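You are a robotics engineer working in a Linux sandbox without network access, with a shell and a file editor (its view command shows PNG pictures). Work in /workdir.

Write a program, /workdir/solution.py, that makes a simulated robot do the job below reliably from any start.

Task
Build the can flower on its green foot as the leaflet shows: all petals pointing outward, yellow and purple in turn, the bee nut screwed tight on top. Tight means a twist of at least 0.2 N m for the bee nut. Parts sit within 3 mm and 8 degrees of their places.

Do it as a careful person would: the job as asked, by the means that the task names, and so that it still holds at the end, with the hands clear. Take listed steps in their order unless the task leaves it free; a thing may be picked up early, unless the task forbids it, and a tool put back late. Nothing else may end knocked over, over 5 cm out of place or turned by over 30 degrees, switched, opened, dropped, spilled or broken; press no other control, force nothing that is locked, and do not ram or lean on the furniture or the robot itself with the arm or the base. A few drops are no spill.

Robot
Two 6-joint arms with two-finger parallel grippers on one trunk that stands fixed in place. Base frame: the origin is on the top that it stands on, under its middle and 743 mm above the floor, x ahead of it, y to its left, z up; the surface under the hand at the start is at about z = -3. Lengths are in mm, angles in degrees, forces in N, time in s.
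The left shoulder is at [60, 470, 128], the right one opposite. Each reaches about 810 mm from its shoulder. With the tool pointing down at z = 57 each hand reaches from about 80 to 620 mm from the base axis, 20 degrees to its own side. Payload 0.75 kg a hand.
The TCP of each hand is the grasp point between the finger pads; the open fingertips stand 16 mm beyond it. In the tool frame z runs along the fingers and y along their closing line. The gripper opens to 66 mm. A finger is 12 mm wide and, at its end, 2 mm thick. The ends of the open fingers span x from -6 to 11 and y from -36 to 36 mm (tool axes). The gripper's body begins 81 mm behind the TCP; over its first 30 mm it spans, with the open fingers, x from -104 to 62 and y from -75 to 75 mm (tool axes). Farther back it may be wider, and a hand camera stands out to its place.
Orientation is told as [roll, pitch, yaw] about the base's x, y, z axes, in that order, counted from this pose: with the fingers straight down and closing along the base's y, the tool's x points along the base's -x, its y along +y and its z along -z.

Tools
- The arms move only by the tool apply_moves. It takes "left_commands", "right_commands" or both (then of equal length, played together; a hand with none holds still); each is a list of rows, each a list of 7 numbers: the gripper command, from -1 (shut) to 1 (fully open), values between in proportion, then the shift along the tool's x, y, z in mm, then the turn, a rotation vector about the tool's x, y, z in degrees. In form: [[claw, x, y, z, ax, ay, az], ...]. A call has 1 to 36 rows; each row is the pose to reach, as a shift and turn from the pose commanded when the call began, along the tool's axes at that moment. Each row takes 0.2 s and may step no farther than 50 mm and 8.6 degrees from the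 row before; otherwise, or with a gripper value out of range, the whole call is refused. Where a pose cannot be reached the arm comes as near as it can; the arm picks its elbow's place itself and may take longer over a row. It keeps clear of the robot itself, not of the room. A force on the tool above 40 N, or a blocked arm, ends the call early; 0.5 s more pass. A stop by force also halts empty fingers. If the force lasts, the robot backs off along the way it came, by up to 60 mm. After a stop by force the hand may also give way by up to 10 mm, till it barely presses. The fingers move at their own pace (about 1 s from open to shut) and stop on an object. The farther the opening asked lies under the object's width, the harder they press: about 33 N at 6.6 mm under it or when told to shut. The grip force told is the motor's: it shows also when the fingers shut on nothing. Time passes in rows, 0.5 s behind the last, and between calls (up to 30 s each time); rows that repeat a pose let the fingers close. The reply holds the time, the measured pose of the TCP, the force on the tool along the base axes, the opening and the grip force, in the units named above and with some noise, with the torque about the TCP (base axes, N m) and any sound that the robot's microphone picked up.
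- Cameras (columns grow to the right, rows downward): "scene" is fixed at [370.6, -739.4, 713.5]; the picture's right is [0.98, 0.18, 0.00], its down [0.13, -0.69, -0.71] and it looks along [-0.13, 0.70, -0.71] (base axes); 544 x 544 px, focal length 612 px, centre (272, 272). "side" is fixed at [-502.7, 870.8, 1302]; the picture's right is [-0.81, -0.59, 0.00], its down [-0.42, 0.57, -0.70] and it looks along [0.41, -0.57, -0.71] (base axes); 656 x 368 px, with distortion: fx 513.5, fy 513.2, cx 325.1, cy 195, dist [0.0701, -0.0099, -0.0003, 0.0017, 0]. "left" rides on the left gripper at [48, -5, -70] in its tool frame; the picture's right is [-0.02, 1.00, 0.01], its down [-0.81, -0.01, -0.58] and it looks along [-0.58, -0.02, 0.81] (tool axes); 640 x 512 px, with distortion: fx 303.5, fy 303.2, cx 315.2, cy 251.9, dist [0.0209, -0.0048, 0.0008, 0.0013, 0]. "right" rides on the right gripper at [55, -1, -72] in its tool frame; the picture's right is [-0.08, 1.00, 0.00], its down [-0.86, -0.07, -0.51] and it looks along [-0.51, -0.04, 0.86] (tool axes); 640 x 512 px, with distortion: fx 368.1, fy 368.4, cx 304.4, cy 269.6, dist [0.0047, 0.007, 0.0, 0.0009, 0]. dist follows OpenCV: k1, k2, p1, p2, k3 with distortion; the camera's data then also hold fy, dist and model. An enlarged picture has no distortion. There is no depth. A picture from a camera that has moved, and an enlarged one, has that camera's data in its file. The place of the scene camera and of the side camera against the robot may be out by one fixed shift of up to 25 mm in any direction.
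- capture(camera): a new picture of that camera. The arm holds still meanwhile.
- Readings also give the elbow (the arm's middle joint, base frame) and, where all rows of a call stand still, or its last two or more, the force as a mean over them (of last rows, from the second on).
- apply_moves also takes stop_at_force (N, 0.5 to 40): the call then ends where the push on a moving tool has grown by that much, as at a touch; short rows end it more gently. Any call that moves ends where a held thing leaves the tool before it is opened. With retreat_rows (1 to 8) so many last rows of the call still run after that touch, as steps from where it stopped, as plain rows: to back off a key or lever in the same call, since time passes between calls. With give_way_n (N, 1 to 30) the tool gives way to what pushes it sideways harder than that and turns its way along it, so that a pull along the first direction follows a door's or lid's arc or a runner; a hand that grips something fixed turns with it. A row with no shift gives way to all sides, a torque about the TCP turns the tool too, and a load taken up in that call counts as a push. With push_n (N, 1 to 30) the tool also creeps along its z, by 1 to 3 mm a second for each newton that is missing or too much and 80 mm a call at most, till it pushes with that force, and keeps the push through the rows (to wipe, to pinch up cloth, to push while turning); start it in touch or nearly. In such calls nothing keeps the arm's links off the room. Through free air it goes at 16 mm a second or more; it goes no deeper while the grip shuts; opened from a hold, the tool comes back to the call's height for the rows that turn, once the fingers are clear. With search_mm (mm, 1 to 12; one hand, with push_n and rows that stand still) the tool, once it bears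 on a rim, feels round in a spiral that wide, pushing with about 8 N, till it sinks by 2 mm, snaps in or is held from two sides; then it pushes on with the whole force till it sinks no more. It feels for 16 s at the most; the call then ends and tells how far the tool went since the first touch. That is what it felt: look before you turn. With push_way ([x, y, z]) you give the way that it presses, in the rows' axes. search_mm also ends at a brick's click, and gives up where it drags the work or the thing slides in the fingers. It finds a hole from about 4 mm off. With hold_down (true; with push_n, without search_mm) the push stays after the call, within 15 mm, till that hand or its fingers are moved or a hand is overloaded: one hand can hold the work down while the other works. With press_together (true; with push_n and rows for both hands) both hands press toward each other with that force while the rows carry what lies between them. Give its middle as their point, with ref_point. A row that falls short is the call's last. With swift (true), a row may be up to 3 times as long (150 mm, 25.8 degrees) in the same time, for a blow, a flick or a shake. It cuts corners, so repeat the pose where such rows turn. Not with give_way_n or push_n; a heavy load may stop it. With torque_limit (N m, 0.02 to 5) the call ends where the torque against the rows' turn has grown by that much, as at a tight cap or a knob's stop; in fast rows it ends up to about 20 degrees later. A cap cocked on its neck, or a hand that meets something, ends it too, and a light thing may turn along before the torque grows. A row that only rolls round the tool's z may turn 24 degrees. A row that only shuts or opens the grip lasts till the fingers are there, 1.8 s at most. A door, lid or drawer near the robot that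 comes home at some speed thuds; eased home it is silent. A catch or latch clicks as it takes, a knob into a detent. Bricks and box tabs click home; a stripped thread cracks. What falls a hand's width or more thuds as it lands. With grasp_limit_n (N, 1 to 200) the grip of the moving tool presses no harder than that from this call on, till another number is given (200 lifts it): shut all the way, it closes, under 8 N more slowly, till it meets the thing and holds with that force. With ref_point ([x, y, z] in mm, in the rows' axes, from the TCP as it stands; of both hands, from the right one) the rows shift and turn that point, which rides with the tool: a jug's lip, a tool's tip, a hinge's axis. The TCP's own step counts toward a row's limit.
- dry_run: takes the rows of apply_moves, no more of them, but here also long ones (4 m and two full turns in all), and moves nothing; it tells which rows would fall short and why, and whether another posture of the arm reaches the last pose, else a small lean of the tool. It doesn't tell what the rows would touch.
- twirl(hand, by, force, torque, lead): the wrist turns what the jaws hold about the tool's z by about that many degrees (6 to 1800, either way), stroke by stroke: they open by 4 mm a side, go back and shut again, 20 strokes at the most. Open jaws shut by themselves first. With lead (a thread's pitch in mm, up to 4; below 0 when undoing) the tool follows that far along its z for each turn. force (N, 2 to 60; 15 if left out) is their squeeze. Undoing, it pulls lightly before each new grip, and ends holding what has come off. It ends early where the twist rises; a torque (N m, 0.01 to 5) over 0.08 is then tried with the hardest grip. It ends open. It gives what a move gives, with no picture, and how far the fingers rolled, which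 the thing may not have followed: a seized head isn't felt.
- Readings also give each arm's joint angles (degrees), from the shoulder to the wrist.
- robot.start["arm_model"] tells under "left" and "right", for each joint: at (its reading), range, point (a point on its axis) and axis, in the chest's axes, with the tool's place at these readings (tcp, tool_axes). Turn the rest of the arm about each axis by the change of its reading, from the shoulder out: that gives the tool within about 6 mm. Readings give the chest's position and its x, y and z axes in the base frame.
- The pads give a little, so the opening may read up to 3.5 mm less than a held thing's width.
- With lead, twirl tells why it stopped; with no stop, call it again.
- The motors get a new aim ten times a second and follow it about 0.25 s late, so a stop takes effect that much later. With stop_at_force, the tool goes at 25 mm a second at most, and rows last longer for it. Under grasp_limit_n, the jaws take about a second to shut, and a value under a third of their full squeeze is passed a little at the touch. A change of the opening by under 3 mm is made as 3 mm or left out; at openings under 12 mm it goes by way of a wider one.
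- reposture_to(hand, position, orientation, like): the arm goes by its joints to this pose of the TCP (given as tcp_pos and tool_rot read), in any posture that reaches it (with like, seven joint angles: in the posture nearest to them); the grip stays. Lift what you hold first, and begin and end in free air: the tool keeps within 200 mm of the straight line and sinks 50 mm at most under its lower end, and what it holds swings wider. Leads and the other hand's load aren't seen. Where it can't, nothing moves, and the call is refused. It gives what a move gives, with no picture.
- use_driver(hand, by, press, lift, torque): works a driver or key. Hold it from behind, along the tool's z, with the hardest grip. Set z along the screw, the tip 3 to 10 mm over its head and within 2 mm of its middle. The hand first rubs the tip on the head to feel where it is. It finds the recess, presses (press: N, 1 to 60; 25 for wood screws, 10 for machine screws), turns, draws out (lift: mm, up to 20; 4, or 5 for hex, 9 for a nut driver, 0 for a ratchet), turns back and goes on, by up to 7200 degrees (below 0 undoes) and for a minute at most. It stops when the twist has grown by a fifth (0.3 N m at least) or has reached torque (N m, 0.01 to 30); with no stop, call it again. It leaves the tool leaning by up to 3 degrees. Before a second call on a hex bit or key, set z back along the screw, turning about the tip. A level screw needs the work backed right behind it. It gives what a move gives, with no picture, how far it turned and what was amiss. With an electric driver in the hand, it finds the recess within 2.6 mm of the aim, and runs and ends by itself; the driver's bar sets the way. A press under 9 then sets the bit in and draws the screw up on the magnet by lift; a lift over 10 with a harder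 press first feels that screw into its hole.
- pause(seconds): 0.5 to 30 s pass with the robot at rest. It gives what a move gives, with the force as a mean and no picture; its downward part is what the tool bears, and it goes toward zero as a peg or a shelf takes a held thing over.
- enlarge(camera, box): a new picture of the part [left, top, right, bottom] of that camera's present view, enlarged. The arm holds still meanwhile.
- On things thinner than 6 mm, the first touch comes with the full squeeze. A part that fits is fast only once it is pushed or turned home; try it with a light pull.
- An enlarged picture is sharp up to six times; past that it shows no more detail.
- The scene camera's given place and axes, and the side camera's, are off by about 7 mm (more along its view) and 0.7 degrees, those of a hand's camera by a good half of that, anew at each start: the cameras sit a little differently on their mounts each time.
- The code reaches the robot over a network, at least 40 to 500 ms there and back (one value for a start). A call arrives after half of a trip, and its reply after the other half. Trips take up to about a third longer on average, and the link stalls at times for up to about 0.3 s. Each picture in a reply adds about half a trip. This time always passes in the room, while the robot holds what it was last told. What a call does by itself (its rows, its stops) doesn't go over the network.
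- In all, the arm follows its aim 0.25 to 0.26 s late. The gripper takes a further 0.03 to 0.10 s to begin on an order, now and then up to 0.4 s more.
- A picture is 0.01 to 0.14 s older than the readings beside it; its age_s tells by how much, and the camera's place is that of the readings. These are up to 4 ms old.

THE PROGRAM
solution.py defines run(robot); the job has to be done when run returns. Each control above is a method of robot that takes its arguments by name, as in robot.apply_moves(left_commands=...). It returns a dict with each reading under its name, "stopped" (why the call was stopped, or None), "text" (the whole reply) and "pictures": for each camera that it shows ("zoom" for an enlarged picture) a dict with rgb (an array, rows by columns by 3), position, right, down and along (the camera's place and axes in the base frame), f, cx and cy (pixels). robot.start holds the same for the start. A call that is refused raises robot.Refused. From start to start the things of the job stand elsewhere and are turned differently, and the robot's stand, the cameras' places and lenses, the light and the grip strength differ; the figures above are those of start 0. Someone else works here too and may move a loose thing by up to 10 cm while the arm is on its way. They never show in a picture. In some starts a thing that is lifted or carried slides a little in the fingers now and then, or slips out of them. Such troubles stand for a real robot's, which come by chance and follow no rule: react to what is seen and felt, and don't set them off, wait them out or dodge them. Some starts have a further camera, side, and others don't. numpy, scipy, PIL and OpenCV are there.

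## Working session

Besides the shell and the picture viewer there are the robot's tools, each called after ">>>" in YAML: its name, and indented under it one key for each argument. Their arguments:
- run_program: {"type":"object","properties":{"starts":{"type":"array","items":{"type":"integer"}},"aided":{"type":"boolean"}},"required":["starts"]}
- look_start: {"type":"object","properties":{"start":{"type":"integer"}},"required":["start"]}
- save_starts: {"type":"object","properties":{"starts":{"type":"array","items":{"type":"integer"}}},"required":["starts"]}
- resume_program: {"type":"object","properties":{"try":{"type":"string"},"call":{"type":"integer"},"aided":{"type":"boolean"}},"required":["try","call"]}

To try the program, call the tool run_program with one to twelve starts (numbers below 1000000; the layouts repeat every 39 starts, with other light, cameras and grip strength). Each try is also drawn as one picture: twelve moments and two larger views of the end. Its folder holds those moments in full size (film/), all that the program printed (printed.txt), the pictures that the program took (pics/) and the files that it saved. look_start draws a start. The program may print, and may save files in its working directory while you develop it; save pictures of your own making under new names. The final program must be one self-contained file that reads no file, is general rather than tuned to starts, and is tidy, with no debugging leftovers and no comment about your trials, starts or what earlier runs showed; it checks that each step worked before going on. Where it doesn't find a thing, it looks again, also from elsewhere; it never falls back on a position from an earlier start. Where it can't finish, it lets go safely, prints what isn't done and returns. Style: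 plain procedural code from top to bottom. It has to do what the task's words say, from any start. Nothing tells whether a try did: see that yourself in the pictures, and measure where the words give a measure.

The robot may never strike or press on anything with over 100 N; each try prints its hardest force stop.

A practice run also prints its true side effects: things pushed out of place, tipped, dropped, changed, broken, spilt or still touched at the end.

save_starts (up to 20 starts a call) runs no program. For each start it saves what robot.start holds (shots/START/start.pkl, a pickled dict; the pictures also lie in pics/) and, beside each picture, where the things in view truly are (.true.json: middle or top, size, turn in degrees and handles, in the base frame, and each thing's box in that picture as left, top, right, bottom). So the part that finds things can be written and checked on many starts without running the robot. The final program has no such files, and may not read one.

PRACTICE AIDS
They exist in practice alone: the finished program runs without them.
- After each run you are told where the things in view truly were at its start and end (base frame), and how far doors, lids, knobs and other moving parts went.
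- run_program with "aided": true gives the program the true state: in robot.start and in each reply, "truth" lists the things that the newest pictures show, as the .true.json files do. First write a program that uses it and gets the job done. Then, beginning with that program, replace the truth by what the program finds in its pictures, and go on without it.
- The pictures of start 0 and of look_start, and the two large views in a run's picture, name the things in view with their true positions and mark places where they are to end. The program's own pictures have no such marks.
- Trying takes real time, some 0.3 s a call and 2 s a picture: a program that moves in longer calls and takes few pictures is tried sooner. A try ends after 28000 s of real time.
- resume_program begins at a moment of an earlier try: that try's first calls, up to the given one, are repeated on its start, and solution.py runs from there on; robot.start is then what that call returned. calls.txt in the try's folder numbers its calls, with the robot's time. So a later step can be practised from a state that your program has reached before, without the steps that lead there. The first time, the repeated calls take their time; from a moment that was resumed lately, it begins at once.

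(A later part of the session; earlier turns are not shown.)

```bash
cd /workdir && wc src/*.py dev/*.py && ls runs
```

```text
    99    368   2754 src/00_head.py
   195    926   7922 src/10_arm.py
   150   1120   9072 src/20_shapes.py
   126    925   6593 src/30_space.py
   158    811   7092 src/40_pictures.py
   227   1542  12677 src/50_fitting.py
    63    360   3220 src/55_map.py
   256   1496  13022 src/60_survey.py
   142    847   7185 src/65_looking.py
   244   1566  12102 src/70_planning.py
   169    924   7917 src/80_handling.py
   108    523   4552 src/90_job.py
    13     70    780 dev/a1.py
    23     81   1383 dev/a2.py
    15     55    920 dev/a3.py
    20     73   1463 dev/a4.py
    29    118   2020 dev/a5.py
    22     55   1779 dev/b1.py
     9     25    542 dev/b2.py
    32    117   2246 dev/b3.py
    13     60    986 dev/b4.py
    39    134   2973 dev/b5.py
     5     17    276 dev/b6.py
     6     46    505 dev/b7.py
     9     24    492 dev/b8.py
    32    116   2733 dev/b9.py
    26    113   2169 dev/c1.py
    12     48    695 dev/c2.py
     6     40    583 dev/c3.py
    18     62   1164 dev/d1.py
    17     66   1001 dev/d10.py
    22    100   1181 dev/d2.py
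    13     43    719 dev/d3.py
    37    139   2213 dev/d4.py
    37    123   2099 dev/d5.py
    23     86   1532 dev/d6.py
    14     55    802 dev/d7.py
    14     64   1025 dev/d8.py
    16     60    942 dev/d9.py
    51    140   2820 dev/e1.py
    37     94   2518 dev/e2.py
    20     72   1432 dev/e3.py
    13     83    901 dev/e4.py
     5      9    214 dev/e5.py
     8     26    427 dev/e6.py
     8     20    467 dev/e7.py
    11     47    893 dev/e8.py
     3     14    158 dev/ed.py
     8     29    385 dev/f1.py
    17     80    989 dev/f2.py
    16     66    968 dev/f3.py
     7     26    493 dev/f4.py
    14     56    809 dev/f5.py
    19     73   1174 dev/f6.py
   106    328   6493 dev/fit0.py
    94    583   4991 dev/hooks.py
    83    259   4518 dev/lib0.py
    17     74    973 dev/mont.py
    32    131   2368 dev/off.py
    11     72    711 dev/picks.py
    20     78   1541 dev/rect.py
     7     17    252 dev/truth.py
  3066  15775 165826 total
002_start1
005_start1
006_start1
007_start1
008_start1
008_start38
009_start1
010_start1
011_start1
012_start1
013_start1
014_start0
014_start15
014_start22
014_start29
014_start38
014_start9
015_start0
015_start15
015_start22
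015_start29
015_start38
015_start9
016_start0
016_start1
016_start9
017_start0
017_start1
017_start22
017_start29
018_start29
019_start29
020_start29
021_start29
```

```bash
cd /workdir && cat src/00_head.py src/10_arm.py src/20_shapes.py
```

```text
"""Builds the can flower with two arms and their hand cameras.

Lengths are in mm and angles in degrees. Poses are 4 x 4 matrices, in the base frame unless told otherwise.
"""
import itertools

import cv2
import numpy as np
from numpy.linalg import inv, norm
from scipy.optimize import least_squares
from scipy.spatial import ConvexHull, cKDTree
from scipy.spatial.transform import Rotation

HANDS = ("left", "right")
UP = np.array([0.0, 0.0, 1.0])

LINK = {}    # the robot and its latest readings
ARMS = {}    # for each hand: its command, friction and calibration
WORLD = {}   # what has been seen on the table
SHAPES = {}  # the models of the parts, at their present size


class Setback(Exception):
    """A step did not work; it may be tried again."""


# ---------------------------------------------------------------- geometry

def rot(vector):
    return Rotation.from_rotvec(np.radians(vector)).as_matrix()


def rot_vector(matrix):
    return np.degrees(Rotation.from_matrix(matrix).as_rotvec())


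def frame(matrix=None, place=(0, 0, 0)):
    pose = np.eye(4)
    if matrix is not None:
        pose[:3, :3] = matrix
    pose[:3, 3] = place
    return pose


def shift(x=0.0, y=0.0, z=0.0):
    return frame(None, (x, y, z))


def turn(axis, angle):
    """A turn about "x", "y" or "z"."""
    i, j = {"x": (1, 2), "y": (2, 0), "z": (0, 1)}[axis]
    pose = np.eye(4)
    pose[i, i] = pose[j, j] = np.cos(np.radians(angle))
    pose[j, i] = np.sin(np.radians(angle))
    pose[i, j] = -pose[j, i]
    return pose


def nudge(six):
    return frame(rot(six[3:6]), six[:3])


def six_of(pose):
    return np.r_[pose[:3, 3], rot_vector(pose[:3, :3])]


def moved(pose, points):
    return np.asarray(points) @ pose[:3, :3].T + pose[:3, 3]


def unit(vector):
    return vector / (norm(vector, axis=-1, keepdims=True) + 1e-12)


def wrap(angle, period=360.0):
    return (angle + period / 2) % period - period / 2


def bearing(vector):
    return np.degrees(np.arctan2(vector[1], vector[0]))


def angle_between(a, b):
    return np.degrees(np.arctan2(norm(np.cross(a, b)), np.dot(a, b)))


def aligned(pose, axis):
    """The pose turned the shortest way about its origin till its z runs along the axis."""
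    swing = unit(np.cross(pose[:3, 2], axis)) * angle_between(pose[:3, 2], axis)
    return frame(rot(swing) @ pose[:3, :3], pose[:3, 3])


def straight(start, end, step=12.0, swing=6.0):
    """Poses along the straight way from start (left out) to end."""
    way, twist = end[:3, 3] - start[:3, 3], rot_vector(start[:3, :3].T @ end[:3, :3])
    count = max(1, int(np.ceil(max(norm(way) / step, norm(twist) / swing))))
    return [frame(start[:3, :3] @ rot(twist * t), start[:3, 3] + way * t) for t in np.arange(1, count + 1) / count]


# ---------------------------------------------------------------- the arms

JOINTS = [0, 1, 3, 4, 5, 6]
UPPER_ARM, FOREARM, HAND_LENGTH = np.array([59.55, 0.0, 300.0]), 300.0, 199.75
LOWEST = np.array([-165.0, -95.0, 26.0, -165.0, 14.0, -170.0])
HIGHEST = np.array([165.0, 66.0, 170.0, 165.0, 121.0, 170.0])
DEAD_BAND = np.array([0.13, 0.75, 0.35, 0.10, 0.10, 0.15])
FULL_GAP = 66.0


def set_up_arms(robot):
    LINK.update(robot=robot, last=robot.start)
    for hand in HANDS:
        model = robot.start["arm_model"][hand]
        side = np.sign(model["axis"][0][2])
        roll, pitch, yaw = 5 * np.round(np.array(robot.start[hand + "_tool_rot"]) / 5)
        ARMS[hand] = dict(
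            shoulder=np.add(model["point"][1], np.round(robot.start["chest position"])),
            signs=np.array([side, 1, 1, side, 1, side]), offsets=np.zeros(6), gap=FULL_GAP, load=None,
            command=told_pose(robot.start[hand + "_tcp_pos"], [roll, pitch, yaw]),
            bias=np.zeros(6), band=DEAD_BAND.copy(), casts=[], finger_score=0.0)
        mount = inv(read_pose(hand)) @ camera_frame(robot.start["pictures"][hand])
        ARMS[hand].update(told_mount=mount, sighted_mount=mount, mount=mount, lens=lens_of(robot.start["pictures"][hand]))


def told_pose(place, angles):
    return frame(Rotation.from_euler("xyz", angles, degrees=True).as_matrix(), place) @ turn("y", 180)


def read_pose(hand):
    return told_pose(LINK["last"][hand + "_tcp_pos"], LINK["last"][hand + "_tool_rot"])


def camera_frame(picture):
    axes = np.array([picture["right"], picture["down"], picture["along"]]).T
    return frame(Rotation.from_matrix(axes).as_matrix(), picture["position"])


def lens_of(picture):
    return dict(focal=picture["f"], centre=np.array([picture["cx"], picture["cy"]]) - 0.5,
                size=np.array(np.shape(picture["rgb"])[1::-1]))


def other(hand):
    return HANDS[1 - HANDS.index(hand)]


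def forward(hand, joints):
    q = joints * ARMS[hand]["signs"]
    elbow = shift(*ARMS[hand]["shoulder"]) @ turn("z", q[0]) @ turn("y", q[1]) @ shift(*UPPER_ARM)
    wrist = elbow @ turn("y", q[2]) @ shift(z=FOREARM) @ turn("z", q[3]) @ turn("y", q[4])
    return wrist @ turn("z", q[5]) @ shift(z=HAND_LENGTH)


def inverse(hand, poses):
    """The joint angles, elbow up, for one pose or for a stack of them."""
    poses = np.asarray(poses)
    x, y, z = np.moveaxis(poses[..., :3, 3] - HAND_LENGTH * poses[..., :3, 2] - ARMS[hand]["shoulder"], -1, 0)
    upper, crook = norm(UPPER_ARM), np.arctan2(UPPER_ARM[0], UPPER_ARM[2])
    bend = np.arccos(np.clip((x * x + y * y + z * z - upper ** 2 - FOREARM ** 2) / (2 * upper * FOREARM), -1, 1))
    waist = np.arctan2(y, x)
    lean = np.arctan2(np.hypot(x, y), z) - np.arctan2(FOREARM * np.sin(bend), upper + FOREARM * np.cos(bend))
    forearm = Rotation.from_euler("ZY", np.stack([waist, lean + bend], -1)).as_matrix()
    rest = np.swapaxes(forearm, -1, -2) @ poses[..., :3, :3]
    joints = [waist, lean - crook, bend + crook, np.arctan2(rest[..., 1, 2], rest[..., 0, 2]),
              np.arccos(np.clip(rest[..., 2, 2], -1, 1)), np.arctan2(rest[..., 2, 1], -rest[..., 2, 0])]
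    return np.degrees(np.stack(joints, -1)) * ARMS[hand]["signs"]


def joints_for(hand, poses):
    """The joint readings at which the tool truly has these poses."""
    return wrap(inverse(hand, poses) - ARMS[hand]["offsets"])


def pose_at(hand, joints):
    return forward(hand, joints + ARMS[hand]["offsets"])


def joint_room(joints):
    return np.minimum(joints - LOWEST, HIGHEST - joints).min(-1)


def jacobian(hand, joints):
    back = inv(forward(hand, joints))
    return np.stack([six_of(back @ forward(hand, joints + step)) * 100 for step in np.eye(6) / 100], 1)


def read_joints(hand):
    """The joint readings, made finer by the reading of the tool's pose."""
    joints = np.array(LINK["last"][hand + "_joint angles"])[JOINTS]
    slope = jacobian(hand, joints)
    rest = six_of(inv(forward(hand, joints)) @ read_pose(hand))
    return joints + np.linalg.solve(slope.T @ slope + np.eye(6), slope.T @ rest)


def tool_pose(hand):
    return pose_at(hand, read_joints(hand))


def finger_gap(hand):
    return LINK["last"][hand + "_finger_gap"]


def coming_gap(hand):
    """The opening that the fingers have, or take with the next move."""
    return finger_gap(hand) if ARMS[hand]["load"] else ARMS[hand]["gap"]


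def call(name, **arguments):
    try:
        reply = getattr(LINK["robot"], name)(**arguments)
    except LINK["robot"].Refused as refusal:
        raise Setback(f"{name} was refused: {refusal}") from None
    if "left_tcp_pos" in reply:
        LINK["last"] = reply
    return reply


def rows_for(hand, poses):
    back, claw = inv(ARMS[hand]["command"]), 2 * ARMS[hand]["gap"] / FULL_GAP - 1
    return {hand + "_commands": [[float(claw)] + six_of(back @ pose).tolist() for pose in poses]}


def send(hand, poses, **options):
    """Plays commanded poses as rows, and keeps track of where the command stands."""
    arm = ARMS[hand]
    for first in range(0, len(poses), 36):
        batch = poses[first:first + 36]
        reply = call("apply_moves", **rows_for(hand, batch), **options)
        arm["command"] = batch[-1]
        if reply["stopped"] or "out of reach" in reply["text"]:
            arm["command"] = read_pose(hand)
            raise Setback(reply["stopped"] or "the arm fell short")
    return reply


def follow(hand, path, rest=0, **options):
    """Leads the joints along a path, commanding each beyond its aim by what friction holds back."""
    arm = ARMS[hand]
    start = at = read_joints(hand)
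    way, poses = np.zeros(6), []
    reach, swing = (140.0, 24.0) if options.get("swift") else (48.0, 8.3)
    for joints in path:
        way = np.clip(0.5 * way + (joints - at) / 0.08, -1, 1)
        order, at = joints - arm["bias"] + arm["band"] * way, joints
        poses += straight(poses[-1] if poses else arm["command"], forward(hand, order), reach, swing)
    send(hand, poses + poses[-1:] * rest, **options)
    return start, way


def learn_friction(hand, aim, way):
    arm = ARMS[hand]
    miss = np.clip(read_joints(hand) - aim, -0.6, 0.6)
    arm["bias"] = np.clip(arm["bias"] + 0.55 * miss, -3.0, 3.0)
    arm["band"] = np.clip(arm["band"] - 0.06 * miss * way, 0.5 * DEAD_BAND, 1.8 * DEAD_BAND)


def glide(hand, goal, step=12.0, rest=1, free=True):
    """Moves the tool in a straight line. It is free if it is to touch nothing at the end."""
    path = joints_for(hand, straight(tool_pose(hand), goal, step))
    if joint_room(path).min() < -3 or np.abs(np.diff([read_joints(hand), *path], axis=0)).max() > 45:
        raise Setback("the way is out of reach")
    _, way = follow(hand, path, rest)
    if free:
        learn_friction(hand, path[-1], way)


def miss_of(hand, goal, point):
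    """How far a point that rides with the tool lies from where the goal puts it."""
    return moved(tool_pose(hand), point) - moved(goal, point)


def settle(hand, goal, point=(0, 0, 12), across=0.6, along=1.2, tries=8):
    """Corrects the tool's pose till the point is where the goal puts it."""
    for _ in range(tries):
        miss = miss_of(hand, goal, point)
        if norm(miss[:2]) < across and abs(miss[2]) < along:
            return True
        glide(hand, goal, rest=0)
    return False


def set_gap(hand, gap, **options):
    ARMS[hand]["gap"] = float(np.clip(gap, 0, FULL_GAP))
    return send(hand, [ARMS[hand]["command"]], **options)


def swing_path(hand, start, end):
    """A straight way in joint space, in steps of one row."""
    poses = [forward(hand, start + (end - start) * t) for t in np.linspace(0, 1, 7)]
    steps = np.array([six_of(inv(a) @ b) for a, b in zip(poses, poses[1:])])
    count = int(6 * max(norm(steps[:, :3], axis=1).max() / 45, norm(steps[:, 3:], axis=1).max() / 16)) + 1
    return [start + (end - start) * t for t in np.arange(1, count + 1) / count]


# ---------------------------------------------------------------- the parts' shapes
# A piece is a convex solid with sampled edges. An edge sample holds its point, its direction, the normals of
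# the faces on its two sides, and its sharpness: 1 for a ridge, -1 for a hollow, 0 if it shows only in outline.

STACK = ["bead", "leaves", "bead", "large disc", "spacer", "small disc", "dome", "bee"]
PETAL_OF = {"large disc": "large petal", "small disc": "small petal"}
KIT = {("foot", "green"): 1, ("bead", "green"): 2, ("leaves", "green"): 1, ("large disc", "wood"): 1,
       ("large petal", "purple"): 3, ("large petal", "yellow"): 3, ("spacer", "white"): 1,
       ("small disc", "wood"): 1, ("small petal", "teal"): 6, ("dome", "orange"): 1, ("bee", "brass"): 1}
LARGE_BLADE = [2.2, 3.4, 5.5, 7.7, 10.1, 12.5, 14.75, 16.7, 18.05, 18.7, 18.2, 16.6, 13.4, 8.5, 0]
SMALL_BLADE = [2.2, 3.1, 4.6, 6.3, 8.15, 10.0, 11.7, 13.2, 14.3, 14.7, 14.35, 13.0, 10.55, 6.7, 0]
LEAF_BLADE = [3.0, 4.75, 6.5, 8.15, 9.55, 10.7, 11.5, 11.9, 11.9, 11.45, 10.5, 9.0, 6.95, 4.3, 0]


def circle(radius, height, count, start=0.0):
    angles = np.radians(start) + np.arange(count) * 2 * np.pi / count
    return np.c_[radius * np.cos(angles), radius * np.sin(angles), np.full(count, float(height))]


def between(a, b, spacing):
    count = max(1, int(round(norm(np.subtract(b, a)) / spacing)))
    return np.add(a, np.outer((np.arange(count) + 0.5) / count, np.subtract(b, a)))


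def edge_samples(points, ways, first, second, sharp):
    columns = [np.broadcast_to(column, points.shape) for column in (points, ways, first, second)]
    return np.c_[np.hstack(columns), np.full(len(points), float(sharp))]


def turned_piece(profile, sharp=(), painted=True):
    """A round piece, from (radius, height) pairs that run up its outside and then inward."""
    profile = np.array(profile, float)
    normals = unit(np.diff(profile, axis=0)[:, ::-1] * [1, -1])
    edges, skin = [], []
    for i in range(1, len(profile) - 1):
        count = int(np.clip(5 * profile[i, 0], 20, 110))
        hollow = np.linalg.det(normals[i - 1:i + 1]) < -0.5
        edges.append(edge_samples(circle(*profile[i], count), circle(1, 0, count, 90), circle(*normals[i - 1], count),
                                  circle(*normals[i], count), -1 if hollow else i in sharp))
    for low, high, normal in zip(profile, profile[1:], normals):
        for radius, height in between(low, high, 3.0):
            count = int(2 * radius) + 3
            skin.append(np.c_[circle(radius, height, count), circle(*normal, count)])
        if high[1] - low[1] > 1.4:
            for spot in between(low, high, max(1.1, norm(high - low) / 45)):
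                edges.append(edge_samples(circle(*spot, 48), circle(*unit(high - low), 48), circle(*normal, 48, -3.75),
                                          circle(*normal, 48, 3.75), False))
    corners = np.vstack([circle(radius, height, 14) for radius, height in profile])
    return dict(edges=np.vstack(edges), skin=np.vstack(skin), corners=corners, painted=painted)


def blade_piece(pose, length, widths):
    side = np.c_[np.linspace(0, length, len(widths)), widths, np.zeros(len(widths))]
    rim = moved(pose, np.vstack([side, side[-2::-1] * [1, -1, 1]]))
    edges = [edge_samples(between(a, b, 1.6), unit(b - a), pose[:3, 2], -pose[:3, 2], True)
             for a, b in zip(rim, rim[1:])]
    face = np.vstack([np.linspace(spot, spot * [1, -1, 1], int(spot[1] / 1.6) + 1) for spot in side])
    skin = np.c_[moved(pose, face), np.tile(pose[:3, 2], (len(face), 1))]
    return dict(edges=np.vstack(edges), skin=skin, corners=np.vstack([rim, rim - 0.3 * pose[:3, 2]]), painted=True)


def tab_piece():
    quarters = np.array([[1, 1, 1], [-1, 1, 1], [-1, -1, 1], [1, -1, 1]])
    top, knee, tip = quarters * [4, 1.5, 0], quarters * [4, 1.5, -7.7], quarters * [2.8, 0.3, -9.7]
    walls, slopes = circle(1, 0, 4, 90), circle(0.86, -0.51, 4, 90)
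    edges, skin = [], []
    for i in range(4):
        j = (i + 1) % 4
        for a, b, first, second in ((top[j], knee[j], walls[i], walls[j]), (knee[j], tip[j], slopes[i], slopes[j]),
                                    (knee[i], knee[j], walls[i], slopes[i]), (tip[i], tip[j], slopes[i], -UP)):
            edges.append(edge_samples(between(a, b, 1.1), unit(b - a), first, second, False))
        skin.append(np.c_[np.vstack([between(top[i], knee[i], 3), tip[i]]), np.tile(walls[i], (4, 1))])
    return dict(edges=np.vstack(edges), skin=np.vstack(skin), corners=np.vstack([top, knee, tip]), painted=False)


def plate_piece(radius):
    piece = turned_piece([(4.5, 0), (radius - 0.6, 0), (radius, 0.55), (radius, 9.4), (radius - 0.6, 10), (10, 10)])
    for angle in range(0, 360, 60):
        slot = moved(turn("z", angle) @ shift(radius - 8, 0, 10),
                     [[-4.23, -1.73, 0], [4.23, -1.73, 0], [4.23, 1.73, 0], [-4.23, 1.73, 0]])
        sides = [edge_samples(between(a, b, 1.2), unit(b - a), UP, UP, True) for a, b in zip(slot, slot[[1, 2, 3, 0]])]
        piece["edges"] = np.vstack([piece["edges"], *sides])
    return piece


def bead_piece(radius, height, foot, crown):
    """A bored piece. Foot and crown give the rounding of an end: its ring's radius and depth, and its height."""
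    profile = [(3.45, 2), (3.45, 1.05), (4.5, 0), (foot[0], foot[1]), (radius, foot[2]), (radius, height - crown[2]),
               (crown[0], height - crown[1]), (4.5, height), (3.45, height - 1.05), (3.45, height - 2)]
    return turned_piece(profile, sharp=(1, 2, 3, 6, 7, 8))


def design():
    """The pieces of each kind of part at full size."""
    knob = turned_piece([(0, 0), (5.55, 0), (5.88, 0.4), (5.88, 9.5), (5.55, 10), (0, 10)], sharp=(4,))
    root = shift(4, 0, 1.5) @ turn("y", -14)
    leaf = shift(6.8, 0, 1.65) @ turn("y", -10.1)
    hub = turned_piece([(10.5, 10), (10, 10), (10, 21), (9, 22), (4.45, 22), (3.45, 20.95), (3.45, 20)], (3, 4, 5))
    figure = turned_piece([(0, 12.5), (10, 14), (11.5, 18), (11.5, 26), (0, 27)], painted=False)
    return {
        "foot": [turned_piece([(49, 0), (49.75, 0.55), (49.75, 10.8), (49.15, 11.9), (11, 18.4), (0, 18.4)]),
                 turned_piece([(3.5, 18.4), (2.92, 18.4), (2.92, 151), (1.9, 152.6), (0, 152.6)], painted=False)],
        "bead": [bead_piece(9, 22, (8.1, 0.9, 3), (8.1, 0.9, 3))],
        "spacer": [bead_piece(10, 14, (9.4, 0.6, 2), (9.4, 0.6, 2))],
        "dome": [bead_piece(14, 12, (13.2, 0, 0.8), (12, 0.95, 3.4))],
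        "leaves": [dict(bead_piece(7.95, 12, (7.6, 0.3, 0.9), (7.6, 0.3, 0.9)), painted=False),
                   blade_piece(leaf, 54, LEAF_BLADE), blade_piece(turn("z", 180) @ leaf, 54, LEAF_BLADE)],
        "large disc": [plate_piece(42), hub],
        "small disc": [plate_piece(36), hub],
        "large petal": [knob, tab_piece(), blade_piece(root, 60, LARGE_BLADE)],
        "small petal": [knob, tab_piece(), blade_piece(root, 42, SMALL_BLADE)],
        "bee": [turned_piece([(3, 0), (12.5, 0), (13, 1), (13, 11), (12.55, 12), (0, 12)], sharp=(4,)),
                dict(figure, edges=np.zeros((0, 13)))]}


def planes_of(corners):
    return np.unique(ConvexHull(corners).equations.round(4), axis=0)


def build_shapes(scale):
    WORLD["scale"] = scale
    for kind, pieces in design().items():
        corners = [piece["corners"] * scale for piece in pieces]
        hull = np.vstack(corners)
        shape = dict(corners=corners, planes=[planes_of(points) for points in corners], height=hull[:, 2].max(),
                     middle=(hull.min(0) + hull.max(0)) / 2, hull=hull[ConvexHull(hull).vertices])
        shape["radius"] = norm(hull - shape["middle"], axis=1).max()
        for name in ("edges", "skin"):
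            shape[name] = np.vstack([piece[name] for piece in pieces])
            shape[name][:, :3] *= scale
            shape[name + " piece"] = np.repeat(range(len(pieces)), [len(piece[name]) for piece in pieces])
        shape["painted"] = np.array([piece["painted"] for piece in pieces])[shape["skin piece"]]
        shape["period"] = 360 if "petal" in kind else 60 if "disc" in kind else 180 if kind == "leaves" else 0
        shape["rests"] = {name: shift(z=-moved(pose, hull)[:, 2].min()) @ pose for name, pose in leanings(kind).items()}
        SHAPES[kind] = shape


def leanings(kind):
    """The ways in which a part can lie on the table."""
    upright, over = np.eye(4), turn("x", 180)
    if "petal" in kind:
        nod, rise, flop = (22.6, 17.8, 5.1) if kind == "large petal" else (26.2, 16.7, 1.9)
        return {"upright": turn("y", nod), "on its tab": upright, "over": turn("y", -flop) @ over,
                "left side": turn("y", -rise) @ turn("x", -90), "right side": turn("y", -rise) @ turn("x", 90)}
    if "disc" in kind:
        return {"upright": upright, "over": turn("x", 160 if kind == "large disc" else 156)}
    lying = {"bead": ["side"], "spacer": ["side"], "dome": ["side", "over"], "bee": ["side"], "leaves": ["over"]}
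    return {"upright": upright, **{name: over if name == "over" else turn("x", 90) for name in lying.get(kind, [])}}
```

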